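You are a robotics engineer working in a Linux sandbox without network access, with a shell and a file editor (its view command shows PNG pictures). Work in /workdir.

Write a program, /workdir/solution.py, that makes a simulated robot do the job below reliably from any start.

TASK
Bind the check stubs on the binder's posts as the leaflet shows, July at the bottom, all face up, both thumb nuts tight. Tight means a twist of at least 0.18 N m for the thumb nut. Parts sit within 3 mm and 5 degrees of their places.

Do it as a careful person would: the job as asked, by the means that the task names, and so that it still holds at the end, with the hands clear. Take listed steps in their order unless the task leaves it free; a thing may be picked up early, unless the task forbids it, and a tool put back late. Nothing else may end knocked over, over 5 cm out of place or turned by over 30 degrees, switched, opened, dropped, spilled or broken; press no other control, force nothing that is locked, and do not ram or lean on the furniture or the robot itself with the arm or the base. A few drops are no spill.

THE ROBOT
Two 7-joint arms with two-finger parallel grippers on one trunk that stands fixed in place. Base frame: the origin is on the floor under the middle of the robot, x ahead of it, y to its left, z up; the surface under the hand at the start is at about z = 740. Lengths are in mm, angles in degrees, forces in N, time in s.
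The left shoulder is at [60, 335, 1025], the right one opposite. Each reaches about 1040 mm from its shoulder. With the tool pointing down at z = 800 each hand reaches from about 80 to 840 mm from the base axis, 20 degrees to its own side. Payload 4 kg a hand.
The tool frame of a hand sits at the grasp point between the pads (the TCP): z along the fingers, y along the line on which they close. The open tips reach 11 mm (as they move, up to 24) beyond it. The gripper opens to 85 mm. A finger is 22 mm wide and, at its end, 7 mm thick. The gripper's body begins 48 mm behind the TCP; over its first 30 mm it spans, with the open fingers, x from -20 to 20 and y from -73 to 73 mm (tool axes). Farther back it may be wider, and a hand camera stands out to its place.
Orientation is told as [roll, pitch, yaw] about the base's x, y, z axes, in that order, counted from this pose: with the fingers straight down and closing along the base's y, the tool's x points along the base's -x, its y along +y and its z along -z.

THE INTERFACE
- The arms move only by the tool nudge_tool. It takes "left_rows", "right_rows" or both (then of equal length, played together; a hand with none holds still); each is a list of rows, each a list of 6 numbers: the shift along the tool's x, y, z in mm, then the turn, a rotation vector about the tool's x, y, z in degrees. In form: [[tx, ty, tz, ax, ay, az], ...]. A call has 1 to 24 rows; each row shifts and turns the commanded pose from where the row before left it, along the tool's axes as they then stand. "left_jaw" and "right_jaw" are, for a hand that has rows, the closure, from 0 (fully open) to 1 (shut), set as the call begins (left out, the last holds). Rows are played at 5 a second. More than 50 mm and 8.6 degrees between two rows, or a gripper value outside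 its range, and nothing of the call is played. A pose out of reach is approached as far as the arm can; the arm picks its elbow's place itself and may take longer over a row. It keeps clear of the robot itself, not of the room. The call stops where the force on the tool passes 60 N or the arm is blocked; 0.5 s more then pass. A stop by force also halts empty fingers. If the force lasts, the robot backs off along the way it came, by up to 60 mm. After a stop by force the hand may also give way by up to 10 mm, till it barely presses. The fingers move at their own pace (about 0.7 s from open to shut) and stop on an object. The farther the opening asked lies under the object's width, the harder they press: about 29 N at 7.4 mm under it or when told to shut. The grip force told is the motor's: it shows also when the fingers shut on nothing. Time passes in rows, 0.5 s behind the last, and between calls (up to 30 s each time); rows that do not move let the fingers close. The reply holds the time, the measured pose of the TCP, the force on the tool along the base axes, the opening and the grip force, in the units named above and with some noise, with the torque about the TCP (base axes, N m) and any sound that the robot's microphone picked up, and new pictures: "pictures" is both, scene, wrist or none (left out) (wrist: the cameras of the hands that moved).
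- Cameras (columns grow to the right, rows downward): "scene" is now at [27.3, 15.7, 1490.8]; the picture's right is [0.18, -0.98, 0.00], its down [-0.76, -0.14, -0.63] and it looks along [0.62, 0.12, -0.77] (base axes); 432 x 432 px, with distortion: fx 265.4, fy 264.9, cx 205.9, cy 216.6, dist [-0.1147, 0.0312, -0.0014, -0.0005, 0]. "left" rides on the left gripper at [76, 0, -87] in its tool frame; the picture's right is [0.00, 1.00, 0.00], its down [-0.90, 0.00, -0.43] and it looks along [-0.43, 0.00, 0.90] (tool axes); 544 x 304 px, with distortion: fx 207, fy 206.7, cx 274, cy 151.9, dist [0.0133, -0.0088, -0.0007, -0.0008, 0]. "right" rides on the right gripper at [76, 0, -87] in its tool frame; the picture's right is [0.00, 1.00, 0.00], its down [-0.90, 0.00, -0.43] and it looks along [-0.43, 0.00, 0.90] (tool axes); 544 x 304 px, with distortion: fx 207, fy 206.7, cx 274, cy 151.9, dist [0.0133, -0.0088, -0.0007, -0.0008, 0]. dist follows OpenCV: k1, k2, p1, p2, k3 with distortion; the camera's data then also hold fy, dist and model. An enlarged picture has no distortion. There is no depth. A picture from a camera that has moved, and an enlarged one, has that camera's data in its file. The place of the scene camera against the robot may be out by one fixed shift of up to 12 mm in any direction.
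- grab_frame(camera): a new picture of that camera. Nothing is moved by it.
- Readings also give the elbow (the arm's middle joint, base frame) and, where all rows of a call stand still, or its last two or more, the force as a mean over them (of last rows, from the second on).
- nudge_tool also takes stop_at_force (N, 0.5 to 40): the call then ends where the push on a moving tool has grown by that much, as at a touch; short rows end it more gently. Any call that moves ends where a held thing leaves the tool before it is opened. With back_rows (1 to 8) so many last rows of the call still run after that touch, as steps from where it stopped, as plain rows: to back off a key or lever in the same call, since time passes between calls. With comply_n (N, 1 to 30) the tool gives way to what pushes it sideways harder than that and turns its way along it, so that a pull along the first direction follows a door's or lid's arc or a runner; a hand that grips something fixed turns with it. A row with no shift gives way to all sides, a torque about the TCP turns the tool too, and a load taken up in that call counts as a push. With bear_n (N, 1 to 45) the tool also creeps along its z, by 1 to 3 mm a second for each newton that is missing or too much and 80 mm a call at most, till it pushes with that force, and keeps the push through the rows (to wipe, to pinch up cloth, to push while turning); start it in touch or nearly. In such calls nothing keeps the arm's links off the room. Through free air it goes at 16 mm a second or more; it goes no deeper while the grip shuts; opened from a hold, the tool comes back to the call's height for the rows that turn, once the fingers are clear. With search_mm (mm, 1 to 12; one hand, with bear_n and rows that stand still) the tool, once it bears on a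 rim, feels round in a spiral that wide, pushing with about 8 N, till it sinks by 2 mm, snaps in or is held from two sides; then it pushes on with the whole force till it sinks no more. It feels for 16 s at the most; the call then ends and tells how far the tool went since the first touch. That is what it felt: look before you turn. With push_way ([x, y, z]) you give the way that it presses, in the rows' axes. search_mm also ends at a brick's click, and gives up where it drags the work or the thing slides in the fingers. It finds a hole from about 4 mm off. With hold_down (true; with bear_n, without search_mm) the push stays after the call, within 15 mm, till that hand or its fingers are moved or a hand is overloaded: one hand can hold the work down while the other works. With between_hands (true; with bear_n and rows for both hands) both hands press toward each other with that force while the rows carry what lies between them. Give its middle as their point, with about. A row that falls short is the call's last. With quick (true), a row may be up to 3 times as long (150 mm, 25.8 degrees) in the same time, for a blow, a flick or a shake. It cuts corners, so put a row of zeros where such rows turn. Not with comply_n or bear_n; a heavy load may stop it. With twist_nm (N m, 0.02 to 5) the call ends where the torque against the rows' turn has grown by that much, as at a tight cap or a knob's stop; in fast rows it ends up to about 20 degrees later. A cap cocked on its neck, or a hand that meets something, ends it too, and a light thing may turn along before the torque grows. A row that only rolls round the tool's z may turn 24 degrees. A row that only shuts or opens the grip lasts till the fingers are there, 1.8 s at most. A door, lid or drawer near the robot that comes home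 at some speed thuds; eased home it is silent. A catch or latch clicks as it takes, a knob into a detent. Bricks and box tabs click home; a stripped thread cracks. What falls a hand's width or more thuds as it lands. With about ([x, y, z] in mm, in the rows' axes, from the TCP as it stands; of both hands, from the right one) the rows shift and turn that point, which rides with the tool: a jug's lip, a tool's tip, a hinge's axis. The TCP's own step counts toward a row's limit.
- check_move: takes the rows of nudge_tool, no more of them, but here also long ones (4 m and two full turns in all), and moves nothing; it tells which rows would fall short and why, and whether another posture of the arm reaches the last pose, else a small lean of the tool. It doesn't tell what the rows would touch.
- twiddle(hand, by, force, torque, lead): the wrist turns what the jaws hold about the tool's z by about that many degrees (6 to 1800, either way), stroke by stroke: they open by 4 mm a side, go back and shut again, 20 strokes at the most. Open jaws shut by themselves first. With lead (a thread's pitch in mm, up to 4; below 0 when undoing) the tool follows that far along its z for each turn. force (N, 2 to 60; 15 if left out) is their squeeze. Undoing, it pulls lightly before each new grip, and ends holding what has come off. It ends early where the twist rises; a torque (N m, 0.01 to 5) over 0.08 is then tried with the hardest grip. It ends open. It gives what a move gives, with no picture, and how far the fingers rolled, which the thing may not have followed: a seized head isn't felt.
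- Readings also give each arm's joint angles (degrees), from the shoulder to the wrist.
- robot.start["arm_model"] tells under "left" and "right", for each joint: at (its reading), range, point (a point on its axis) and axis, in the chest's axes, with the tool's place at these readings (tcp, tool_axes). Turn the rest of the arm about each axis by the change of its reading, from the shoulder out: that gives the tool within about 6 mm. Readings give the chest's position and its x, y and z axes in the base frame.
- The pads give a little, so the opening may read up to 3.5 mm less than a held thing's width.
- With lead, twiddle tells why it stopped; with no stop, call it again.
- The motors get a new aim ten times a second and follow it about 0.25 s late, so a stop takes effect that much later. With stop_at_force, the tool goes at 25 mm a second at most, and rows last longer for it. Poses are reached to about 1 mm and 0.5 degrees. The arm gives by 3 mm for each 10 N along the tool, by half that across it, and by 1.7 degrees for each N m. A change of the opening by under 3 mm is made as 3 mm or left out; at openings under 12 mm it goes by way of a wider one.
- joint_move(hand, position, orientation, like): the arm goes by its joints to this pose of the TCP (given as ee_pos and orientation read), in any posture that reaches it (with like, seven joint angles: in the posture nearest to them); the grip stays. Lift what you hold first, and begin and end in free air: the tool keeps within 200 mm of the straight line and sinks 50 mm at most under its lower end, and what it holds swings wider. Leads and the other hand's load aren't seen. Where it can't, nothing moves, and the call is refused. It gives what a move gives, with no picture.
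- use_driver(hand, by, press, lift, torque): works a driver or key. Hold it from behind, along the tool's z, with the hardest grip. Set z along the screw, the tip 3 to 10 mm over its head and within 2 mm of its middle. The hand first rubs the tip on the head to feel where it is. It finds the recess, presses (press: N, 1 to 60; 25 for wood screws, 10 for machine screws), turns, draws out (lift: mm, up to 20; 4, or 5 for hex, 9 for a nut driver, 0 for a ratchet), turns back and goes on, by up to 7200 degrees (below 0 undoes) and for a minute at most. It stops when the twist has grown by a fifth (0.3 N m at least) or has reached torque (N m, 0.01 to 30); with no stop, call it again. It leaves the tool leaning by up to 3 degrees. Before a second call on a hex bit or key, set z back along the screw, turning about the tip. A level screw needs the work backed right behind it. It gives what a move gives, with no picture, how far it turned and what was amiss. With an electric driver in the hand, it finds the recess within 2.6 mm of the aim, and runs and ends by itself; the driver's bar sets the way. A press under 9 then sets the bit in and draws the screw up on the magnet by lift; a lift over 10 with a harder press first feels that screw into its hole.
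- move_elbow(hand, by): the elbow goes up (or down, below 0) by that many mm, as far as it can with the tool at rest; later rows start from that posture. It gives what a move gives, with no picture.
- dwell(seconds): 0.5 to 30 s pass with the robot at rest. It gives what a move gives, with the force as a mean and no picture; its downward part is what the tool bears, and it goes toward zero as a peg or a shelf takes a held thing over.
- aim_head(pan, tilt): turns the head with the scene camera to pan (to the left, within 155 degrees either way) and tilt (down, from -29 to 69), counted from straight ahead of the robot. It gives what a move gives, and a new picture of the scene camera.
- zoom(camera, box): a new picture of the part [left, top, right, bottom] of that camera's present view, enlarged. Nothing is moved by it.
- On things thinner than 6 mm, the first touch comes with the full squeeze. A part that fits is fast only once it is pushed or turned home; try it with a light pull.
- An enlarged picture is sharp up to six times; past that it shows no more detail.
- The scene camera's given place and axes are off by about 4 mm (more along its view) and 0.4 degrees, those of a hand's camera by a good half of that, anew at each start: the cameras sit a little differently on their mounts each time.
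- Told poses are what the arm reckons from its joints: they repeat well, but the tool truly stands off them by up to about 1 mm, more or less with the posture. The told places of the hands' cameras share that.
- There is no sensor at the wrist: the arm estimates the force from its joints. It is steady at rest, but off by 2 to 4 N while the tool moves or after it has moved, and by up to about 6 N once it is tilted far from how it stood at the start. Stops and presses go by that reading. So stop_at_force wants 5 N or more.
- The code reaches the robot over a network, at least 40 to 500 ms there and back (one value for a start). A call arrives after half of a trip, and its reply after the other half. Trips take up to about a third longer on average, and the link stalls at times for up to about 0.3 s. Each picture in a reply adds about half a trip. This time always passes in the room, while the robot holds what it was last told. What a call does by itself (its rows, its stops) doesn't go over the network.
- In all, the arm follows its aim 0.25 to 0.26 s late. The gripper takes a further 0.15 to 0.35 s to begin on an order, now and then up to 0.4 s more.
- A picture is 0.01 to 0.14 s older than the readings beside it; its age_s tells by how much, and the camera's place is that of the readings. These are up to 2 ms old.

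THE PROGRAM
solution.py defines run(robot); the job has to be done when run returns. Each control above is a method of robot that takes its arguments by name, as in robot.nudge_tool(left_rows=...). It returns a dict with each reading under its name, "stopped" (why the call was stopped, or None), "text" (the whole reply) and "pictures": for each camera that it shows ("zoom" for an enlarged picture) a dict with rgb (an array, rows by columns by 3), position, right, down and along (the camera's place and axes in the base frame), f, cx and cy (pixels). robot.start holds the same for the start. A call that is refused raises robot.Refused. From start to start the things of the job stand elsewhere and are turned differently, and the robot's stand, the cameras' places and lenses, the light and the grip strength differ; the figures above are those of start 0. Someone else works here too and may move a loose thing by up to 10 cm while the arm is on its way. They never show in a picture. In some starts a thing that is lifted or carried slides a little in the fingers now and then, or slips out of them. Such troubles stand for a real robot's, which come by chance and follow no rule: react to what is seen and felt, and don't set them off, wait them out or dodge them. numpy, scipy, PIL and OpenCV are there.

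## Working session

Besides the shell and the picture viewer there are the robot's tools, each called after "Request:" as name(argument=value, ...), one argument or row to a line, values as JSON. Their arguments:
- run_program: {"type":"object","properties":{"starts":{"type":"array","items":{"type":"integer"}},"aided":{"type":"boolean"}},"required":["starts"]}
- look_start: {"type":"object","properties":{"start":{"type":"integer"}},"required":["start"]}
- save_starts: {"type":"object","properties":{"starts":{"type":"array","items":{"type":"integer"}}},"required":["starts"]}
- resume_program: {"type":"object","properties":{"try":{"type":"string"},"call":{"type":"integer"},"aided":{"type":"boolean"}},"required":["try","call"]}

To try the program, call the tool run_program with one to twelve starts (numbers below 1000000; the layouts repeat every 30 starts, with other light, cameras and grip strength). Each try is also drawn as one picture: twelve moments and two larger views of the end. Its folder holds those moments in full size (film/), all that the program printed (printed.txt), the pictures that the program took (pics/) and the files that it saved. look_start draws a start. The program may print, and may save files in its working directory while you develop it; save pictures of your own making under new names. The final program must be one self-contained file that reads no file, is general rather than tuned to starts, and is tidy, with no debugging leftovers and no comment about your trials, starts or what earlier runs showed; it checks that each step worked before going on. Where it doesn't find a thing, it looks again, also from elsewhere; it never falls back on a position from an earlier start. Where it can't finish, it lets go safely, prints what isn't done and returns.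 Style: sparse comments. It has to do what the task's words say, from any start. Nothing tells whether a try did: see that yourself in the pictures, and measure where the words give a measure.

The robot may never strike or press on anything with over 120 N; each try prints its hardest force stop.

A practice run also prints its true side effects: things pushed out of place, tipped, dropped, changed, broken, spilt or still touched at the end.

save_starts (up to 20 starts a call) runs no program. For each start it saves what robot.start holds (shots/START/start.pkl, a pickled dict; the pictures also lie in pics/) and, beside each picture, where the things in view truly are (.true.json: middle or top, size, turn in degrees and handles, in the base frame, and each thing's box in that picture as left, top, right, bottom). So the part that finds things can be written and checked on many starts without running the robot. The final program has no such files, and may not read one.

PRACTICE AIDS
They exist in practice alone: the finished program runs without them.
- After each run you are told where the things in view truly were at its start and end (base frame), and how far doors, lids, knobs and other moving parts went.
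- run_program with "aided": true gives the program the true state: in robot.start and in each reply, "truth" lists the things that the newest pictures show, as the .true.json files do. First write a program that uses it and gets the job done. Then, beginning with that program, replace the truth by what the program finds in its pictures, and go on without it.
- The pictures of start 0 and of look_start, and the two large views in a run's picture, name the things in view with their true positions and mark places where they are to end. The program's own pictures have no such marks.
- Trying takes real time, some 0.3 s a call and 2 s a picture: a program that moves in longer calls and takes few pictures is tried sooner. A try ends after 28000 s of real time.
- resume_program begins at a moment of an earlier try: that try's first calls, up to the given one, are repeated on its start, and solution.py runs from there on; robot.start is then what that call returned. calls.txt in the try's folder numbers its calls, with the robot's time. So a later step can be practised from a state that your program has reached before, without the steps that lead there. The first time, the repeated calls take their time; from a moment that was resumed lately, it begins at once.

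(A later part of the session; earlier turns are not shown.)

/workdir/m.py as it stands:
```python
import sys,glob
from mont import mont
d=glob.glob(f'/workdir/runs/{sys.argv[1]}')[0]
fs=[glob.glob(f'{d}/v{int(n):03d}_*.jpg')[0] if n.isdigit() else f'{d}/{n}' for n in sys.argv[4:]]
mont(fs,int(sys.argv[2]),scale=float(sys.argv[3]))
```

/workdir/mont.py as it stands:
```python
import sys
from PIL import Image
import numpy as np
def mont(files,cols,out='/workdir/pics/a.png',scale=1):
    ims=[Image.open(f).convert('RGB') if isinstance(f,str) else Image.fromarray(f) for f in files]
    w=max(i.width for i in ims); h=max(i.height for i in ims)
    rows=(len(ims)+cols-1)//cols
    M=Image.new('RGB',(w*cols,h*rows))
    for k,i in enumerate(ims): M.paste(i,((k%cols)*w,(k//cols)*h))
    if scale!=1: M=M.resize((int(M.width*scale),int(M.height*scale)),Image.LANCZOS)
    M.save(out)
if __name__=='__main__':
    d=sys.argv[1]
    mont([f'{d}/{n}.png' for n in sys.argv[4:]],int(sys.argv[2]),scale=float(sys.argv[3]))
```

```bash
cd /workdir && sed -n 1400,1882p final.py
```

```text
    def rubs(self, hand, part, pose):
        """Ways to slide a part with the shut fingertips pressed on it, as (cost, tool, directions, run-up)."""
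        points = apply(pose, grid(0.4 * part.half[0], 0.4 * part.half[1], 0.4 * part.half[1]))
        tools = (hand.leaned(hand.upright(*point, winding) @ turn(y=pitch)) @ shift(z=-tip_reach(0.0))
                 for point in points for winding in range(25, 326, 15) for pitch in (0, -12, 12))
        tool = min(tools, key=lambda tool: self.crowding(tool, 0.0) + apart(tool, pose) / 60
                   + abs(hand.winding(tool) - 175) / 1000)
        cost = 0.3 + min(1.5, tilt_of(pose) / 8) + max(0, tilt_of(pose) - 45) / 5 + 4 * part.thin
        yield cost, tool, circle(1.0, count=36)[:, 0], 0.0

    def pushes(self, hand, sheet, pose, clutter):
        """Ways to push a sheet by an edge, or to swing it by an end."""
        heading = yaw_of(pose @ turn(z=90) if abs(pose[2, 1]) > abs(pose[2, 0]) else pose)
        for angle, aside, spin in product(range(0, 360, 90), (0, -62, 62), range(0, 360, 90)):
            frame = level(*pose[:2, 3], 0, heading + angle) @ shift(aside)
            points = apply(inv(frame) @ pose, sheet.box)
            _, y, z = points[np.abs(points[:, 0]) < 9].T
            if len(y):
                height = z[y < y.min() + 10].max() - 6
                tool = hand.leaned(frame @ level(0, y.min() - 15, height, spin) @ DOWN) @ shift(z=-tip_reach(0.0))
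                cost = hindrance(clutter(apply(tool, fingertips(0.0)))) * np.clip((TABLE + 28 - height) / 14, 0, 1)
                # Pushing from a raised edge would drag along what the sheet rests on.
                cost += 3 * (z[y > y.max() - 10].max() + 4 < height + 6 < BAR_TOP + 8)
                cost += abs(aside) / 150 + max(0, abs(hand.winding(tool) - 175) - 160)
                yield cost, tool, [frame[:3, 1]], 10.0

    def slide(self, hand, part, pose, grip):
        """Slides a part to where the jaws have room for it."""
        self.travel(hand, hand.raised(hand.aim, CRUISE + 30))
        clutter = self.clutter(hand.look(), part, pose)
        rim, tips = apply(pose, part.border[::3, 0]), fingertips(part.gape + 6)
        grip = shift(*pose[:2, 3] - grip[:2, 3]) @ grip
        upended = is_upended(part, pose)
        lengths = (40, 55, 75, 100, 125) if upended else (15, 25, 40, 55, 75, 100)

        def cost(way):
            price, tool, step, _ = way
            swept = rim + np.linspace(0, 1, 30)[:, None, None] * step
            moved = shift(*step) @ grip
            return (price + min(3, self.crowding(moved, part.gape + 14) / 2) + hindrance(clutter(apply(moved, tips)))
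                    + 12 * (clutter(swept).max(0) ** 2).mean()
                    + max(0, min(0, self.room(rim)) - self.room(swept.reshape(-1, 3)))
                    + 2 * max(self.crowding(shift(*share * step) @ tool, 0.0) for share in (0, 0.5, 1))
                    + sum(closeness(moved, then) + 2 * closeness(pose, then) * max(0, unit(step) @ along) ** 6
                          for then, along in self.tried)
                    + upended * max(0, 45 - self.room(pose[None, :3, 3] + step)) / 12
                    + np.linalg.norm(step) / 150 + max(0, 300 - moved[0, 3]) / 10)

        ways = list(self.rubs(hand, part, pose))
        if isinstance(part, Sheet):
            ways += self.pushes(hand, part, pose, clutter)
        _, tool, step, gap = way = min(((price, tool, length * along, gap) for price, tool, alongs, gap in ways
                                        for along in alongs for length in lengths), key=cost)
        if self.is_clear(tool, 0.0):
            self.travel(hand, hand.raised(tool, CRUISE), 0.0)
            hand.move(shift(z=-2 if gap else -15) @ tool, speed=25, stop_at_force=5)
            short = hand.pose[2, 3] - tool[2, 3]
            if gap and short < 7:
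                hand.move(hand.leaned(shift(*step + gap * unit(step)) @ hand.pose), speed=25, stop_at_force=10)
            elif not gap and abs(short) < 12:
                hand.move(hand.leaned(shift(*step) @ hand.aim), speed=25, bear_n=6)
        self.tried.append((pose, unit(step)))
        self.failures = 0
        self.spots[part][:0] = distinct([level(*pose[:3, 3] + 0.7 * step, yaw_of(pose)), pose])

    def grasp(self, hand, part, tool):
        """Feels down beside the part and shuts the jaws on it; returns how far the floor kept them short."""
        longer = tip_reach(part.width) - tip_reach(part.gape)
        doubt = 0.0 if isinstance(part, Sheet) else 3.0
        if hand.move(hand.leaned(backed(part, tool, part.depth + 8)), speed=60, stop_at_force=12):
            raise Trouble(f"the way to the {part.name} is blocked")
        hand.move(shift(z=-longer - 1.5 - doubt) @ tool, speed=12, stop_at_force=6)
        short = hand.pose[2, 3] + longer - tool[2, 3]
        if short > part.leeway:
            raise Trouble(f"the way to the {part.name} is blocked")
        clearance = 0.3 if part.thick > 3 else -0.7 - 5 * abs(tool[2, 1])
        hand.move(shift(z=max(-doubt, short + clearance)) @ tool, speed=25)
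        hand.set_jaws(part.squeeze)
        if not hand.holds(part):
            raise Trouble(f"no grip on the {part.name}")
        return short

    def fetch(self, part):
        """Finds a part and lifts it; returns the hand, how good its grip is and whether the part is face up."""
        sheet = isinstance(part, Sheet)
        for guess in self.guesses(part):
            hand = self.hand_for(part, guess)
            pose, tool = self.inspect(hand, part, guess) or (None, None)
            if tool is None:
                continue
            if self.failures >= 2 or not self.is_clear(tool, part.gape) or is_upended(part, pose):
                self.slide(hand, part, upper_side(part, pose), tool)
                raise Trouble(f"there was no room to take the {part.name}")
            if sheet and part.home is not None and apart(part.home, pose) < 12 and part not in self.lifted:
                part.home = level(*pose[:2, 3], BAR_TOP, yaw_of(pose))
            self.lifted.add(part)
            self.spots[part].insert(0, upper_side(part, pose) if sheet else level(*pose[:3, 3]))
            self.bad_grips.append(tool)
            self.failures += 1
            short = self.grasp(hand, part, tool)
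            hand.hold = inv(hand.pose) @ upper_side(part, pose)
            if hand.move(hand.leaned(shift(z=20) @ hand.aim), speed=60) or not hand.holds(part):
                raise Trouble(f"the {part.name} slipped out")
            self.spots[part].pop(0)
            self.bad_grips, self.tried, self.failures = [], [], 0
            return hand, self.judge(hand, part, pose, short), pose[2, 2] > 0
        raise Missing(f"the {part.name} is not to be seen")

    def judge(self, hand, part, pose, short):
        """How good a new grip is. A part that was leaning is readied for being laid down."""
        sheet = isinstance(part, Sheet)
        if not sheet and tilt_of(pose) > ON_EDGE:
            # Laid down leaning, a ring that stood on its edge falls flat.
            hand.hold = shift(z=tip_reach(part.width) - 5) @ turn(y=-57) @ DOWN @ shift(z=part.thick / 2)
            return POOR
        if sheet and tilt_of(pose) > STEEP:
            lifted = shift(z=CRUISE + 20 - hand.load[2, 3]) @ hand.load
            way = [hand.leaned(place @ inv(hand.hold)) for place in (lifted, flatten(lifted, 90))]
            stopped = hand.move(*way, speed=100)
            if stopped:
                raise Trouble(stopped)
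            return POOR
        pinched = short > 3 or abs(pose[2, 1]) > 0.07 or tilt_of(hand.hold) > 12
        askew = (part.thin and pinched) if sheet else tilt_of(pose) > 4
        return FAIR if askew or abs(inv(hand.hold)[0, 3]) > 22 else FIRM

    def turn_over(self, hand, part):
        """Passes the held part to the other hand, which takes it from behind; returns that hand."""
        sheet = isinstance(part, Sheet)
        other = self.hands[hand is self.hands[0]]
        grip = inv(hand.hold)
        self.travel(hand, hand.upright(*MEETING[:3, 3] + (0, 120 * hand.side, 0), 180 + 30))
        if hand.move(MEETING @ turn(x=-90 * hand.side) @ turn(z=180 - yaw_of(grip)) @ grip) or not hand.holds(part):
            raise Trouble(f"the {part.name} slipped out")
        back = other_side(part, hand.load)
        aside, depth = (np.copysign(30, grip[0, 3]), part.depth) if sheet else (0, 7)
        tools = [back @ level(aside, 0, -depth, spin) @ DOWN @ shift(z=-tip_reach(part.width))
                 for spin in ((0, 180) if sheet else (90 - yaw_of(grip), 270 - yaw_of(grip)))]
        tool = max(tools, key=lambda tool: tool[0 if sheet else 2, 0])
        if other.move(tool @ shift(z=-60), opening=part.width + 20) or other.move(tool, speed=25, stop_at_force=10):
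            other.move(tool @ shift(z=-60))
            raise Trouble(f"the other hand does not get at the {part.name}")
        other.set_jaws(part.squeeze)
        giver, taker = (hand, other) if other.holds(part) else (other, hand)
        giver.set_jaws(part.width + 20)
        giver.move(giver.aim @ shift(z=-60), giver.rest)
        other.hold = inv(other.pose) @ back
        taker.move(taker.upright(*MEETING[:3, 3] + (0, 120 * taker.side, 0), 180 + 30))
        if not other.holds(part):
            raise Trouble(f"the other hand did not get the {part.name}")
        return other

    def set_down(self, hand, part):
        """Lays the held part down: a ring between free bars, a sheet on them or, if need be, on a bundle."""
        sheet = isinstance(part, Sheet)
        places = []
        for other in self.sheets:
            free = other is part or other in self.done
            if other.home is not None and (free or sheet and not part.thin and not other.thin):
                height = part.thick + (other.thick * (not free) if sheet else -8)
                places += [shift(-6 * free) @ other.home @ level(0, 0, height, spin)
                           for spin in range(0, 360, 180 if sheet else 15)]
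        grip = inv(hand.hold)

        def cost(place):
            tool = place @ grip
            return (apart(tool, hand.aim) + abs(hand.winding(tool) - hand.winding(hand.aim)) / 4
                    + 1000 * (not hand.reaches(tool) or abs(hand.winding(tool) - 175) > 160)
                    + 300 * self.crowding(tool, part.gape) + 40 * place[2, 3])

        place = min(places, key=cost)
        self.carry(hand, shift(z=30) @ place @ grip)
        hand.move(hand.leaned(shift(z=0.5) @ place @ grip), speed=20, stop_at_force=8)
        hand.set_jaws(part.gape)
        self.spots[part].insert(0, place)

    def let_go(self, part):
        """Frees the jaws and lifts them clear."""
        for hand in self.hands:
            if hand.holds(part) and hand.load[2, 3] > TABLE + 30:
                with suppress(Trouble):
                    self.set_down(hand, part)
            if apart(hand.aim, hand.rest) > 5:
                if hand.read("gripper_force") > 3 and hand.read("opening") > 3:
                    hand.set_jaws(part.gape)
                hand.move(hand.raised(hand.aim, CRUISE))
            if hand.stuck:
                self.unwind(hand)

    # Putting a part on the posts

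    def sight_held(self, hand, part, reach):
        """Measures how the part sits in the jaws; returns how far its holes have moved in them."""
        if not hand.holds(part):
            raise Trouble(f"the {part.name} slipped out")
        sheet = isinstance(part, Sheet)
        last = hand.load
        view = hand.look(corners(last, part.half, reach + 2))
        pitches = (-12, -8, -5, -2.5, 0, 2.5, 5, 8, 12) if sheet else (0,)
        slid = [last @ shift(z=sink) @ turn(y=pitch) for sink in (-4, -2, 0, 2) for pitch in pitches]
        fits = []
        for poses in ([last], slid):
            pose, _ = best_match(view, poses, part.flanks, (reach, 3) if sheet else reach, part.res / 2)
            fits.append(fit([(view, part.flanks)], pose, (3, 3, 3, 0, 3, 2) if sheet else (3, 3, 3, 2, 2, 0),
                            (3, 1.5, 0.8, 0.5, 0.3, 0.3)))
            if fits[0][1] > 0.8:
                break
        pose, quality = max(fits, key=second)
        if quality < 0.55:
            raise Trouble(f"the {part.name} sits badly in the jaws")
        hand.hold = inv(hand.pose) @ flatten(pose, 2.0 if sheet else 4.0)
        return np.abs(apply(hand.load, part.holes[:, 0]) - apply(last, part.holes[:, 0])).max()

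    def seat(self, hand, part, post):
        """The part's pose on the binder, with its underside level with the posts' tips."""
        if isinstance(part, Sheet):
            return shift(0, -HOLE_Y, part.thick)

        def cost(seat):
            tool = self.binder @ seat @ inv(hand.hold)
            winding = hand.winding(tool)
            return (tilt_of(inv(tool) @ hand.leaned(tool)) + abs(winding - hand.winding(hand.aim)) / 100
                    + max(0, abs(winding - 175) - 155))

        return min((level(post, 0, part.thick, spin) for spin in range(0, 360, 10)), key=cost)

    def deliver(self, hand, part, post):
        """Threads the held part on its post or posts, lowers it and lets go."""
        sheet = isinstance(part, Sheet)
        seat = self.seat(hand, part, post)

        def tool(lift, aside=(0, 0, 0)):
            place = self.binder @ shift(*aside) @ shift(z=lift) @ seat
            return hand.leaned(place @ inv(hand.hold), place @ shift(z=-part.thick))

        def sight_posts():
            self.carry(hand, shift(*self.binder[:3, 1] * -45 * sheet) @ tool(32) @ shift(-35))
            return self.sight_posts(hand) if sheet else self.sight_posts(hand, (post,))

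        for _ in range(3):
            self.confirm_binder(sight_posts)
            self.sight_held(hand, part, 9)
            hand.move(tool(15), tool(5), speed=80)
            self.sight_held(hand, part, 4)
            holes = part.holes[:, 0]
            miss = np.abs(apply(hand.load, holes) - apply(self.binder @ seat, holes))[:, :2].max()
            if miss > 1.0:
                hand.move(tool(3), speed=25)
            hand.move(tool(-5), speed=10, stop_at_force=7)
            moved = self.sight_held(hand, part, 4)
            depth = POST_TOP + part.thick - hand.load[2, 3]
            if moved < 2.0 and depth > 2.5:
                break
            hand.move(tool(12), speed=50)
        else:
            raise Trouble(f"the {part.name} does not go on")
        if part in self.nuts:
            hand.move(tool(-11), speed=6, stop_at_force=6)
        else:
            self.lower(hand, part, tool)
        hand.set_jaws(part.gape)

    def lower(self, hand, part, tool):
        """Lowers a threaded part to just over the stack, jiggling it where it catches under the thread."""
        low = self.stack.height - POST_TOP + 1 + max(0, part.depth - part.thick)
        for aside in JIGGLES:
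            lift = hand.load[2, 3] - part.thick - POST_TOP
            if lift < low + 3 or not hand.holds(part):
                return
            if any(aside):
                hand.move(tool(min(lift + 3, -4), aside), speed=25)
            hand.move(tool(low, aside), speed=25, stop_at_force=8)

    def lies_right(self, hand, part, post, enough):
        """Whether the part is seen where it belongs."""
        sheet = isinstance(part, Sheet)
        if sheet:
            place = self.face() @ shift(z=part.thick)
            self.travel(hand, self.overhead(hand, place, CRUISE) @ shift(-15), part.gape)
        else:
            place = self.binder @ shift(post, 0, self.stack.level_of(part) - POST_TOP)
            self.travel(hand, hand.upright(*place[:2, 3], CRUISE, hand.winding(hand.aim)), part.gape)
        view = hand.look(corners(place, part.half, 12))
        slack = (2, 2, 2, 0, 0, 2) if sheet else (2, 2, 0, 0, 0, 0)
        pose, quality = fit([(view, part.border)], place, slack, (1.5, 1, 0.6, 0.5) if sheet else (3, 2, 1, 0.6))
        off = np.abs(untwist(inv(place) @ pose))
        colours = np.array([colour_at(view, pose, margin) for margin in part.margins])
        below = self.stack.top
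        covered = below is Base or (colour_gap(colours, part.colour) < colour_gap(colours, below.colour)).all()
        return covered and quality > enough and (off < (2.5, 2.5, 3.5, 1, 1, 2.5)).all()

    def is_seated(self, hand, part, post, pressed=False):
        """Checks the part's place, allowing for a binder that has moved."""
        # The last sheets lie where the thread ends, and can hang there almost level.
        enough = 0.55 if pressed else 0.86 if part in self.sheets[-2:] else 0.76

        def sight():
            if post is not None:
                return self.sight_binder(hand)
            self.travel(hand, self.overhead(hand, self.face(), CRUISE) @ shift(-15))
            return self.sight_posts(hand)

        if self.lies_right(hand, part, post, enough):
            return True
        last = self.binder
        with suppress(Missing):
            self.confirm_binder(sight, self.stack.plus(part, post))
        return np.abs(untwist(inv(last) @ self.binder)).max() > 0.7 and self.lies_right(hand, part, post, enough)

    def press(self, hand, part, post):
        """Pushes a part that hangs on the posts down with the fingertips; returns whether they got down."""
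        if isinstance(part, Sheet):
            opening, tool = 0.0, self.overhead(hand, self.binder @ shift(0, 2), POST_TOP)
        else:
            opening, tool = 10.0, hand.upright(*apply(self.binder, (post, 0, 0)), hand.winding(hand.aim))
        down = self.stack.level_of(part) + tip_reach(opening)
        self.travel(hand, shift(z=45) @ tool, opening)
        hand.move(hand.leaned(shift(z=down - 1 - POST_TOP) @ tool), speed=20, stop_at_force=10)
        if 2 < hand.pose[2, 3] - down < 12:
            hand.move(*(shift(*jiggle) @ hand.aim for jiggle in 3 * np.array(JIGGLES)[::-1]), speed=8, bear_n=5)
        left = hand.pose[2, 3] - down
        hand.move(hand.raised(hand.aim, CRUISE))
        return left < 2

    def try_mounting(self, part, post):
        for needed in (FIRM, FIRM, FAIR, FAIR, FAIR):
            hand, grip, face_up = self.fetch(part)
            if grip >= needed and face_up:
                break
            self.set_down(self.turn_over(hand, part) if grip >= needed else hand, part)
        else:
            raise Trouble(f"no good grip on the {part.name}")
        self.deliver(hand, part, post)
        if not self.is_seated(hand, part, post):
            if not (self.press(hand, part, post) and self.is_seated(hand, part, post, pressed=True)):
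                raise Trouble(f"the {part.name} is not in place")

    def mount(self, part, post=None):
        self.bad_grips, self.tried, self.failures, searches = [], [], 0, 0
        for _ in range(TRIES):
            try:
                self.try_mounting(part, post)
                break
            except Trouble as trouble:
                print(f"Trying again: {trouble}")
                searches += isinstance(trouble, Missing)
                self.let_go(part)
                with suppress(Trouble):
                    if self.is_seated(self.nearest(self.binder), part, post):
                        break
                if searches == 2:
                    raise
        else:
            raise Trouble(f"the {part.name} could not be put on")
        self.done.append(part)
        self.stack = self.stack.plus(part, post)

    # The thumb nuts

    def sight_nut(self, hand, post):
        """Finds the binder anew and returns how high the nut's face is."""
        nut = self.nuts[0]
        self.confirm_binder(lambda: self.sight_binder(hand))
        place = self.binder @ shift(post, 0, 4)
        sights = []
        for height, back in ((CRUISE, 35), (CRUISE - 10, 0)):
            self.travel(hand, hand.upright(*place[:2, 3], height, 165) @ shift(-back), nut.gape)
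            view = hand.look(corners(place, nut.half, 10))
            sights.append((view, search(view, place, nut.outline, 8, 0.3)[0]))
        pose = level(*crossing(sights), yaw_of(place))
        pose, quality = fit([(view, nut.outline) for view, _ in sights], pose, (5, 5, 5, 0, 0, 0), (1.5, 1, 0.6, 0.4))
        if quality < 0.5 or apart(pose, place) > 4:
            raise Trouble("the thumb nut is not on its post")
        self.binder = shift(*(pose[:2, 3] - place[:2, 3])) @ self.binder
        return pose[2, 3]

    def stroke(self, hand, post, by, face):
        """Turns a nut while pressing the binder on the table; returns the twist and how far the jaws sank."""
        nut = self.nuts[0]
        wound = winding = hand.winding(hand.aim)
        while not 20 <= winding - by * hand.side <= 330:
            winding += 45 * hand.side
        if winding != wound:
            hand.roll((wound - winding) * hand.side, 23.5)
        centre = apply(self.binder, (post, 0, 0))[:2]
        tool = hand.upright(*centre, face + 14, winding)
        for _ in range(4):
            if hand.move(tool):
                raise Trouble("the hand cannot get at the thumb nut")
            if apart(hand.pose, tool) < 0.9 and abs(hand.pose[2, 3] - tool[2, 3]) < 1.5:
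                break
        hand.play([STILL] * 4, 0.0)
        if not hand.holds(nut):
            raise Trouble("no grip on the thumb nut")
        push, before = float(np.clip(0.38 * hand.read("gripper_force"), 6, 13)), hand.pose[2, 3]
        hand.roll(by, 23.5 if by > 60 else 7, bear_n=push)
        held, sunk = hand.read("moment")[2], before - hand.pose[2, 3]
        hand.play([STILL] * 2, nut.gape + 1)
        hand.aim = hand.upright(*centre, hand.pose[2, 3] - push / 2, winding - by * hand.side)
        return held - hand.read("moment")[2], sunk

    def screw_down(self, hand, post):
        """Screws a nut on in ever shorter strokes; returns whether it has come to a firm stop."""
        left = 360 * max(0.0, self.sight_nut(hand, post) - NUT_DOWN)
        self.travel(hand, hand.upright(*apply(self.binder, (post, 0, 40)), 175 + 135 * hand.side))
        torque, signs = 0.0, int(post in self.tight)
        for _ in range(30):
            if signs or left < 700 and torque > 0.2:
                by = 8
            elif left < 150 or torque > 0.09:
                by = 27
            else:
                by = 90 if left < 550 else 270
            torque, sunk = self.stroke(hand, post, by, NUT_DOWN + np.clip(left / 360, 0, 6))
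            left -= by
            if left < 700:
                signs += int(torque >= 0.25) + int(sunk > 1.2 + by / 100)
            if signs >= 2 and torque >= 0.25 or signs >= 4 and torque >= 0.21:
                return True
        return False

    def tighten(self, post):
        hand = self.nearest(self.binder @ shift(post))
        for _ in range(4):
            try:
                if self.screw_down(hand, post) and self.sight_nut(hand, post) < NUT_DOWN + 1.8:
                    self.tight.add(post)
                    return
            except Trouble as trouble:
                print(f"Trying again: {trouble}")
                hand.set_jaws(self.nuts[0].gape)
            self.tight.discard(post)
        raise Trouble("a thumb nut does not get tight")

    # The whole

    def prepare(self):
        for hand in self.hands:
            hand.home()
        view = self.head_view()
        self.binder = seen = find_binder(view, self.leaflet, self.stack)
        for hand in self.hands:
            if not any(self.calibrate(hand, needed) for needed in (8, 8, 7, 6)):
                raise Trouble("the posts are not to be seen")
        if seen is not None and apart(seen, self.binder) < 28:
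            self.scene_shift = shift(*(self.binder[:2, 3] - seen[:2, 3]))
            self.leaflet = self.scene_shift @ self.leaflet
        self.survey(self.shifted(view), True)

    def run(self):
        self.prepare()
        for sheet in self.sheets:
            self.mount(sheet)
        self.before_rings = self.head_view()
        self.survey(self.before_rings, True)
        for rings in (self.washers, self.nuts):
            for ring, post in zip(rings, POSTS):
                self.mount(ring, post)
        for post in POSTS + POSTS[:1]:
            self.tighten(post)
        self.park()

    def give_up(self, reason):
        print(f"Stopped: {reason}")
        for part in self.sheets + self.washers + self.nuts:
            if part not in self.done:
                print(f"Not done: putting on the {part.name}")
        for _ in set(POSTS) - self.tight:
            print("Not done: tightening a thumb nut")
        with suppress(Trouble, self.robot.Refused):
            for part in self.sheets + self.washers + self.nuts:
                if any(hand.holds(part) for hand in self.hands) and part not in self.done:
                    self.let_go(part)
            if self.leaflet is not None:
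                self.park()


def run(robot):
    job = Job(robot)
    try:
        job.run()
    except Exception as trouble:
        job.give_up(trouble)
```

```bash
cd /workdir && cat runs/057_start339/log.txt | cut -c1-200 | head -110; ls runs/057_start339 | head -100
```

```text
   0.0 binder [480.2 30.7 840.0 141.5 0.00] 0.74 v001
  16.9 sight [481.4 55.2 747.5 140.9 0.00] 0 0.88 v002
  21.1 tip [498.6 19.5 840.0 140.9 0.00] 0.84 v003
  21.1 tip [438.2 68.4 840.0 140.9 0.00] 0.96 v004
  24.8 tip [500.1 19.3 840.0 141.0 0.00] 0.99 v005
  24.8 tip [439.4 68.6 840.0 141.0 0.00] 0.95 v006
  28.5 tip [500.8 20.4 840.0 140.9 0.00] 0.88 v007
  28.5 tip [440.4 69.3 840.0 140.9 0.00] 0.85 v008
  32.2 tip [500.0 19.0 840.0 141.0 0.00] 0.99 v009
  32.2 tip [439.7 68.0 840.0 141.0 0.00] 0.70 v010
  32.2 calib [-0.80 1.64 -3.49 0.18 0.20 0.17 469.5 44.5 140.9] 8 0.17 
  41.0 sight [482.2 57.7 747.5 140.6 0.00] 0 0.89 v011
  47.8 tip [499.6 18.3 840.0 140.6 0.00] 0.82 v012
  47.8 tip [437.9 68.9 840.0 140.6 0.00] 0.98 v013
  51.5 tip [500.1 20.9 840.0 140.6 0.00] 0.83 v014
  51.5 tip [438.3 71.5 840.0 140.6 0.00] 0.87 v015
  55.2 tip [502.3 20.7 840.0 140.7 0.00] 0.92 v016
  55.2 tip [440.6 71.3 840.0 140.7 0.00] 0.93 v017
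  58.9 tip [499.8 20.8 840.0 140.6 0.00] 0.83 v018
  58.9 tip [438.0 71.6 840.0 140.6 0.00] 0.80 v019
  58.9 calib [2.25 0.00 0.12 -0.24 -0.23 -0.16 470.1 44.8 140.7] 8 0.11 
  58.9 survey [1 1 1 1 1 1 1 1 1] v020
  58.9 scene [-10.1 14.1] 
   0.0 locate 1.85 [459.9 -324.3 763.4 -93.8 0.66] 1.00 
  63.6 colour [185.1 120.4 163.9] 0.14 0.14 
  63.6 far July stubs [459.9 -324.3 763.4 -93.8 0.66] v021
  63.6 colour [185.1 120.4 163.9] 0.14 0.14 
   0.0 locate 1.79 [460.0 -324.3 763.4 -93.8 0.22] 1.00 
  66.0 near [460.0 -324.3 763.4 -93.8 0.22] v022
  71.3 down -1.11 [-1.00 0.90 0.00] - 
  74.5 shut 54.0 36.3 [-0.60 0.20 -1.60] 
  75.9 INJECT July stubs sight 
  86.8 PRINT Trying again: injected 
  86.8 TROUBLE   TRUE [480.0 115.0 755.0 141.0 2]
  97.4 seated [0.27 0.16 0.47 0.00 0.00 0.07] 0.30 [108.0 65.3 71.4] 0.35 0.10 v023
  99.1 tip [500.5 19.3 840.0 140.7 0.00] 0.97 v024
  99.1 tip [438.4 69.8 840.0 140.7 0.00] 0.86 v025
 103.0 survey [1 1 1 2 1 1 1 3 2] v026
   0.0 locate 1.44 [480.5 114.7 760.3 141.3 1.31] 1.00 
 114.5 colour [115.7 75.7 94.7] 0.28 0.20 
 114.5 far July stubs [480.5 114.7 760.3 141.3 1.31] v027
 114.5 colour [115.7 75.7 94.7] 0.28 0.20 
   0.0 locate 1.42 [480.6 114.8 759.5 141.1 2.26] 1.00 
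 116.9 near [480.6 114.8 759.5 141.1 2.26] v028
 121.6 down 9.74 [-0.50 0.20 0.90] stopped in row 7 (left hand): the force on the tool changed by as much as was asked; the c 
 121.6 PRINT Trying again: the way to the July stubs is blocked 
 121.6 TROUBLE   TRUE [480.0 115.0 755.0 141.0 2]
 125.2 seated [0.42 0.39 2.38 0.00 0.00 0.24] 0.27 [112.1 68.8 75.5] 0.34 0.10 v029
 126.9 tip [500.4 19.1 840.0 140.9 0.00] 0.98 v030
 126.9 tip [438.4 69.6 840.0 140.9 0.00] 0.87 v031
   0.0 locate 1.64 [500.2 138.7 758.4 -53.3 15.6] 0.96 
 129.0 colour [57.9 65.5 76.1] 0.76 0.07 
   0.0 locate 1.42 [480.1 114.5 760.2 141.4 1.39] 1.00 
 129.0 far July stubs [480.1 114.5 760.2 141.4 1.39] v032
 129.0 colour [76.1 61.4 74.5] 0.50 0.28 
 133.4 survey [1 1 1 3 1 2 1 3 2] v033
   0.0 locate 1.45 [480.3 114.8 760.2 141.4 1.28] 1.00 
 144.9 colour [105.8 70.0 87.3] 0.31 0.22 
 144.9 far July stubs [480.3 114.8 760.2 141.4 1.28] v034
 144.9 colour [105.8 70.0 87.3] 0.31 0.22 
   0.0 locate 1.34 [480.3 114.8 759.7 141.3 1.60] 1.00 
   0.0 locate 1.34 [480.3 114.8 759.7 141.3 1.60] 1.00 
   0.0 locate 1.34 [480.3 114.8 759.7 141.3 1.60] 1.00 
 147.2 near [480.3 114.8 759.7 141.3 1.60] v035
 158.8 down 9.37 [-1.60 0.10 2.20] stopped in row 7 (left hand): the force on the tool changed by as much as was asked; the c 
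 158.8 PRINT Trying again: the way to the July stubs is blocked 
 158.8 TROUBLE   TRUE [480.0 115.0 755.0 141.0 2]
 162.6 seated [0.81 0.47 2.37 0.00 0.00 0.48] 0.27 [104.7 65.6 71.5] 0.36 0.13 v036
 164.3 tip [500.7 19.2 840.0 140.9 0.00] 0.96 v037
 164.3 tip [438.6 69.7 840.0 140.9 0.00] 0.84 v038
   0.0 locate 1.58 [500.6 138.0 761.2 -54.1 17.0] 0.96 
 166.4 colour [54.1 61.1 71.2] 0.77 0.08 
   0.0 locate 1.42 [479.5 114.4 759.0 141.4 1.87] 1.00 
 166.4 far July stubs [479.5 114.4 759.0 141.4 1.87] v039
 166.4 colour [73.3 57.0 71.5] 0.49 0.31 
 170.7 survey [1 1 1 3 1 2 1 3 2] v040
   0.0 locate 1.44 [480.2 114.6 759.9 141.5 1.38] 1.00 
 182.2 colour [118.3 76.9 95.4] 0.28 0.18 
 182.2 far July stubs [480.2 114.6 759.9 141.5 1.38] v041
 182.2 colour [118.3 76.9 95.4] 0.28 0.18 
   0.0 locate 1.42 [480.2 114.6 760.2 141.5 1.33] 1.00 
 184.8 near [480.2 114.6 760.2 141.5 1.33] v042
 187.2 drag [480.2 114.6 760.2 141.5 0.00] [19.2 -16.1 0.00] 2.23 [478.6 115.2 784.1 147.2 12.0] 0.00 True v043
 198.4 slid 2.28 [498.2 98.6 785.8 147.1 11.9] [-5.70 2.40 5.40] - 
 198.4 PRINT Trying again: there was no room to take the July stubs 
 198.4 TROUBLE   TRUE [491.0 107.0 755.0 140.0 1]
 202.0 seated [0.20 0.36 1.05 0.00 0.00 0.50] 0.27 [108.6 67.8 74.2] 0.35 0.12 v044
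 203.7 tip [500.6 19.3 840.0 140.9 0.00] 0.98 v045
 203.7 tip [438.5 69.8 840.0 140.9 0.00] 0.90 v046
   0.0 locate 1.66 [514.4 131.3 759.7 -53.6 14.0] 0.97 
 205.8 colour [58.1 65.8 76.5] 0.76 0.07 
   0.0 locate 1.41 [490.8 106.6 759.9 139.9 1.67] 1.00 
 205.8 far July stubs [490.8 106.6 759.9 139.9 1.67] v047
 205.8 colour [100.7 61.9 77.1] 0.29 0.18 
   0.0 locate 1.41 [490.9 106.8 760.3 139.9 1.36] 1.00 
 208.6 near [490.9 106.8 760.3 139.9 1.36] v048
 213.7 down 4.43 [-1.70 0.70 1.70] stopped in row 10 (left hand): the force on the tool changed by as much as was asked; the  
 217.0 shut 47.2 4.60 [-1.00 0.20 5.60] 
 217.0 PRINT Trying again: no grip on the July stubs 
 217.0 TROUBLE   TRUE [493.0 108.0 757.0 141.0 13]
 223.1 seated [0.63 0.58 0.51 0.00 0.00 0.37] 0.28 [94.9 59.2 65.2] 0.37 0.16 v049
 224.8 tip [500.6 19.1 840.0 140.9 0.00] 0.97 v050
 224.8 tip [438.5 69.4 840.0 140.9 0.00] 0.88 v051
   0.0 locate 1.66 [510.1 126.2 761.7 -52.3 1.48] 1.00 
 226.8 colour [51.1 57.6 67.0] 0.77 0.09 
   0.0 locate 1.41 [492.6 106.9 760.5 141.6 1.16] 1.00 
 226.8 far July stubs [492.6 106.9 760.5 141.6 1.16] v052
 226.8 colour [55.0 54.4 66.6] 0.69 0.15 
 231.2 survey [1 1 1 3 1 2 1 3 2] v053
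   0.0 locate 1.40 [492.5 107.0 760.7 141.6 1.24] 1.00 
calls.txt
film
film.png
log.txt
pics
printed.txt
solution.py
v001_binder.jpg
v001_binder.pkl
v002_sight.jpg
v002_sight.pkl
v003_tip.jpg
v003_tip.pkl
v004_tip.jpg
v004_tip.pkl
v005_tip.jpg
v005_tip.pkl
v006_tip.jpg
v006_tip.pkl
v007_tip.jpg
v007_tip.pkl
v008_tip.jpg
v008_tip.pkl
v009_tip.jpg
v009_tip.pkl
v010_tip.jpg
v010_tip.pkl
v011_sight.jpg
v011_sight.pkl
v012_tip.jpg
v012_tip.pkl
v013_tip.jpg
v013_tip.pkl
v014_tip.jpg
v014_tip.pkl
v015_tip.jpg
v015_tip.pkl
v016_tip.jpg
v016_tip.pkl
v017_tip.jpg
v017_tip.pkl
v018_tip.jpg
v018_tip.pkl
v019_tip.jpg
v019_tip.pkl
v020_survey.jpg
v020_survey.pkl
v021_far.jpg
v021_far.pkl
v022_near.jpg
v022_near.pkl
v023_seated.jpg
v023_seated.pkl
v024_tip.jpg
v024_tip.pkl
v025_tip.jpg
v025_tip.pkl
v026_survey.jpg
v026_survey.pkl
v027_far.jpg
v027_far.pkl
v028_near.jpg
v028_near.pkl
v029_seated.jpg
v029_seated.pkl
v030_tip.jpg
v030_tip.pkl
v031_tip.jpg
v031_tip.pkl
v032_far.jpg
v032_far.pkl
v033_survey.jpg
v033_survey.pkl
v034_far.jpg
v034_far.pkl
v035_near.jpg
v035_near.pkl
v036_seated.jpg
v036_seated.pkl
v037_tip.jpg
v037_tip.pkl
v038_tip.jpg
v038_tip.pkl
v039_far.jpg
v039_far.pkl
v040_survey.jpg
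v040_survey.pkl
v041_far.jpg
v041_far.pkl
v042_near.jpg
v042_near.pkl
v043_drag.jpg
v043_drag.pkl
v044_seated.jpg
v044_seated.pkl
v045_tip.jpg
v045_tip.pkl
v046_tip.jpg
v046_tip.pkl
v047_far.jpg
```

```bash
cd /workdir && python3 m.py 057_start339 3 0.9 27 28 32 43 47 52 && python3 sh.py 057_start320 260 700; echo; python3 sh.py 057_start322 870 1210; echo;  python3 sh.py 057_start324 870 1100; echo; python3 sh.py 057_start325 2280 3300
```

```text
n58[424 -164 763 -90 0] down-1.9 shut54.1 INJECT September stubs way T[495 -68 753 3 16]
280 S62 f63- f64- S65 S67 f68- S69 f70- f71- f72- S73 f74- S75 f76- f77- "September stubs is not to be seen" T[495 -68 753 3 16]
485 S81 f82- f83- S84 f85- f86- S87 f88- S89 f90- f91- S92 f93- S94 f95- "September stubs is not to be seen" T[495 -68 753 3 16]
670 RESULT FAILED Septem way 404 s 2 troubles "Stopped: September stubs is not to be se" "Not done: putting on September stubs" "Not done: putting on divider" "Not done: putting on October stubs" "Not done: putting on November stubs" "Not done: putting on December stubs" "Not done: putting on divider" "Not done: putting on cover" "Not done: putting on washer" "Not done: putting on washer" "Not done: putting on thumb nut" "Not done: putting on thumb nut" "Not done: tightening a thumb nut" "Not done: tightening a thumb nut"

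down-1.4 shut54.0 INJECT fourth quarter divider near T[472 -166 801 -23 76]
887 S148 f150- S151 S152 S153 f154- S155 f156- S157 f158- "divider is not to be seen" T[443 -162 766 -31 72]
1051 S162 f164- S165 S166 S167 f168- S169 f170- S171 f172- "divider is not to be seen" T[443 -162 766 -31 72]
1199 RESULT FAILED fourth near 324 s 2 troubles "Stopped: divider is not to be seen" "Not done: putting on divider" "Not done: putting on cover" "Not done: putting on washer" "Not done: putting on washer" "Not done: putting on thumb nut" "Not done: putting on thumb nut" "Not done: tightening a thumb nut" "Not done: tightening a thumb nut"

n138[327 147 763 -93 0] down-1.4 shut54.0 INJECT December stubs near T[398 -79 810 -95 0]
892 S143 f144- S145 S146 S147 S148 S149 "December stubs is not to be seen" T[398 -79 810 -95 0]
986 S153 f154- S155 S156 S157 S158 S159 "December stubs is not to be seen" T[398 -79 810 -95 0]
1073 RESULT FAILED Decemb near 193 s 2 troubles "Stopped: December stubs is not to be see" "Not done: putting on December stubs" "Not done: putting on divider" "Not done: putting on cover" "Not done: putting on washer" "Not done: putting on washer" "Not done: putting on thumb nut" "Not done: putting on thumb nut" "Not done: tightening a thumb nut" "Not done: tightening a thumb nut"

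n287[671 347 754 -85 1] down-1.7 shut55.9 INJECT cover sight T[555 55 748 -154 173]
2302 S291 n293[555 54 749 27 7] RUB294[90 45] short-0.8 T[656 75 742 -173 180]
2363 n299[656 74 743 7 0] down8.7 T[656 75 742 -173 180]
2401 n304[657 75 744 7 1] down7.4 T[656 75 742 -173 180]
2434 n309[656 75 744 6 0] RUB310[15 2] short2.0 T[672 76 742 -174 180]
2481 n315[672 76 744 7 1] down12.2 T[672 76 742 -174 180]
2517 n320[672 76 744 7 0] down8.1 T[672 76 742 -174 180]
2550 n325[673 76 744 6 0] RUB326[25 3] short2.0 T[698 78 742 -174 180]
2598 n331[698 78 744 7 1] down14.6 T[698 78 742 -174 180]
2633 n336[698 78 744 6 0] down8.2 T[698 78 742 -174 180]
2666 n341[698 78 744 6 0] RUB342[3 -25] short7.0STOP T[698 78 742 -174 180]
2707 n347[698 78 744 6 0] down8.3 T[698 78 742 -174 180]
2740 n352[698 77 744 6 0] down15.0 T[698 77 742 -175 180]
2772 n357[698 77 744 6 1] RUB358[2 -25] short6.7 T[696 50 742 -178 180]
2817 n363[697 49 744 2 0] down8.8 T[697 50 742 -178 180]
2849 n368[697 49 743 2 0] down8.9 T[697 50 742 -178 180]
2882 n373[697 49 743 2 0] RUB374[-1 40] short2.8 T[695 86 742 -176 180]
2928 n379[695 86 744 4 0] down8.6 T[695 86 742 -176 180]
2961 n384[695 86 744 4 0] down8.3 T[695 86 742 -176 180]
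2994 n389[695 86 744 4 0] RUB390[-3 40] short1.9 T[691 125 742 -173 180]
3044 n395[691 126 744 7 0] down8.7 T[691 125 742 -173 180]
3077 n400[691 125 744 7 0] down8.7 T[691 125 742 -173 180]
3109 n405[691 125 744 7 0] RUB406[2 -15] short6.9 T[691 108 742 -175 180]
3153 n411[691 107 743 5 0] down8.9 T[690 107 742 -175 180]
3186 n416[690 106 743 5 0] down8.9 T[690 107 742 -175 180]
3219 n421[691 106 743 5 0] RUB422[-3 40] short2.5 RESULT FAILED cover sight 978 s 25 troubles "Stopped: too many tries" "Not done: putting on cover" "Not done: putting on washer" "Not done: putting on washer" "Not done: putting on thumb nut" "Not done: putting on thumb nut" "Not done: tightening a thumb nut" "Not done: tightening a thumb nut"
```

View /workdir/pics/a.png

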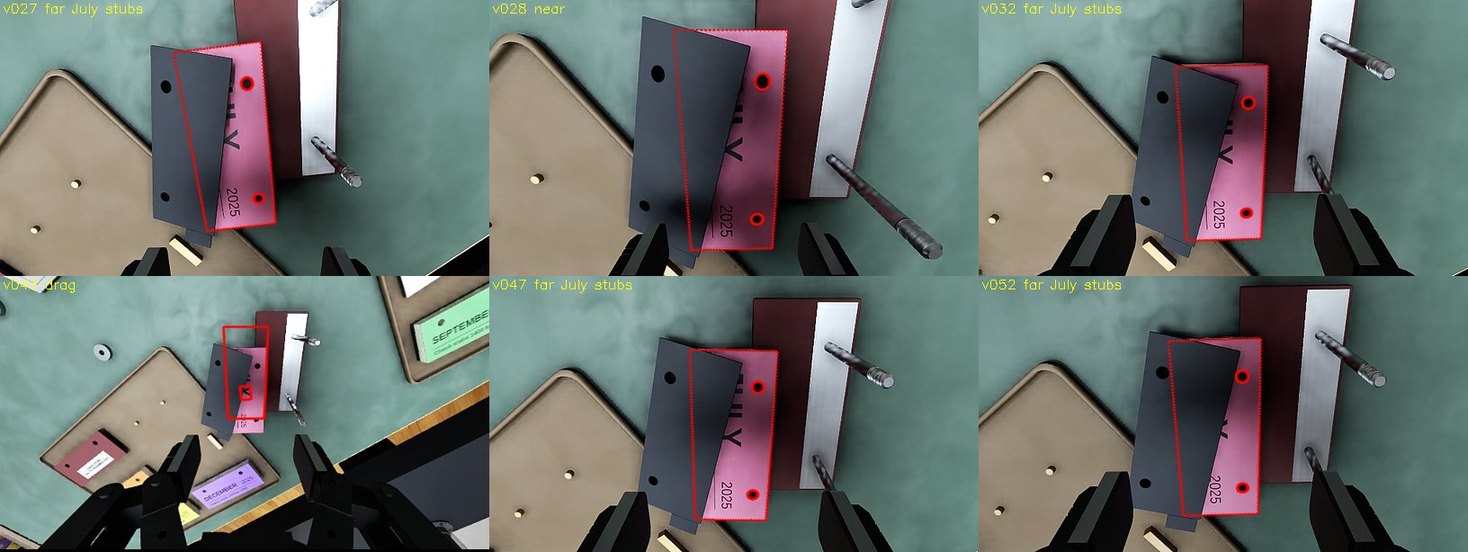

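```bash
cd /workdir && python3 - <<'E'
import glob
from mont import mont
fs=[]
for r,ns in (('057_start320',(63,68)),('057_start322',(150,154)),('057_start324',(144,)),('057_start325',(293,299,331,379))):
    for n in ns: fs+=glob.glob(f'runs/{r}/v{n:03d}_*.jpg')
mont(fs,3,scale=0.9)
E
grep -n -A22 "INJECT December" runs/057_start324/log.txt | cut -c1-170
```

```text
319: 884.7 INJECT December stubs near 
320- 892.4 PRINT Trying again: injected 
321- 892.4 TROUBLE   TRUE [398.0 -79.0 810.0 -95.0 0]
322- 901.6 seated [0.68 0.46 1.16 0.00 0.00 0.10] 0.61 [52.5 54.7 120.1] 0.46 0.58 v139
323- 903.3 tip [440.8 4.32 840.0 -94.2 0.00] 0.83 v140
324- 903.3 tip [434.6 -76.1 840.0 -94.2 0.00] 0.82 v141
325- 905.2 seated [0.14 0.89 0.46 0.00 0.00 0.07] 0.48 [49.9 53.5 117.5] 0.48 0.56 v142
326- 908.9 survey [0 0 0 2 0 1 1 2 1] v143
327-   0.0 locate 1.24 [398.8 -54.6 757.4 85.5 1.36] 1.00 
328-   0.0 locate 1.24 [398.8 -54.6 757.4 85.5 1.36] 1.00 
329-   0.0 locate 1.24 [398.8 -54.6 757.4 85.5 1.36] 1.00 
330- 923.8 far December stubs - v144
331- 935.0 survey [0 0 0 2 0 1 0 1 1] v145
332- 943.7 survey [0 0 0 2 0 1 0 1 1] v146
333- 955.0 survey [0 0 0 2 0 1 0 1 1] v147
334- 966.3 survey [0 0 0 2 0 1 0 1 0] v148
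335- 977.8 survey [0 0 0 2 0 1 0 1 1] v149
336- 986.3 PRINT Trying again: the December stubs is not to be seen 
337- 986.3 TROUBLE   TRUE [398.0 -79.0 810.0 -95.0 0]
338- 990.0 seated [0.05 1.11 0.77 0.00 0.00 0.08] 0.48 [45.9 47.3 109.5] 0.48 0.60 v150
339- 991.7 tip [440.6 4.14 840.0 -94.4 0.00] 0.81 v151
340- 991.7 tip [434.4 -76.1 840.0 -94.4 0.00] 0.86 v152
341- 995.6 survey [0 0 0 2 0 1 1 2 1] v153
```

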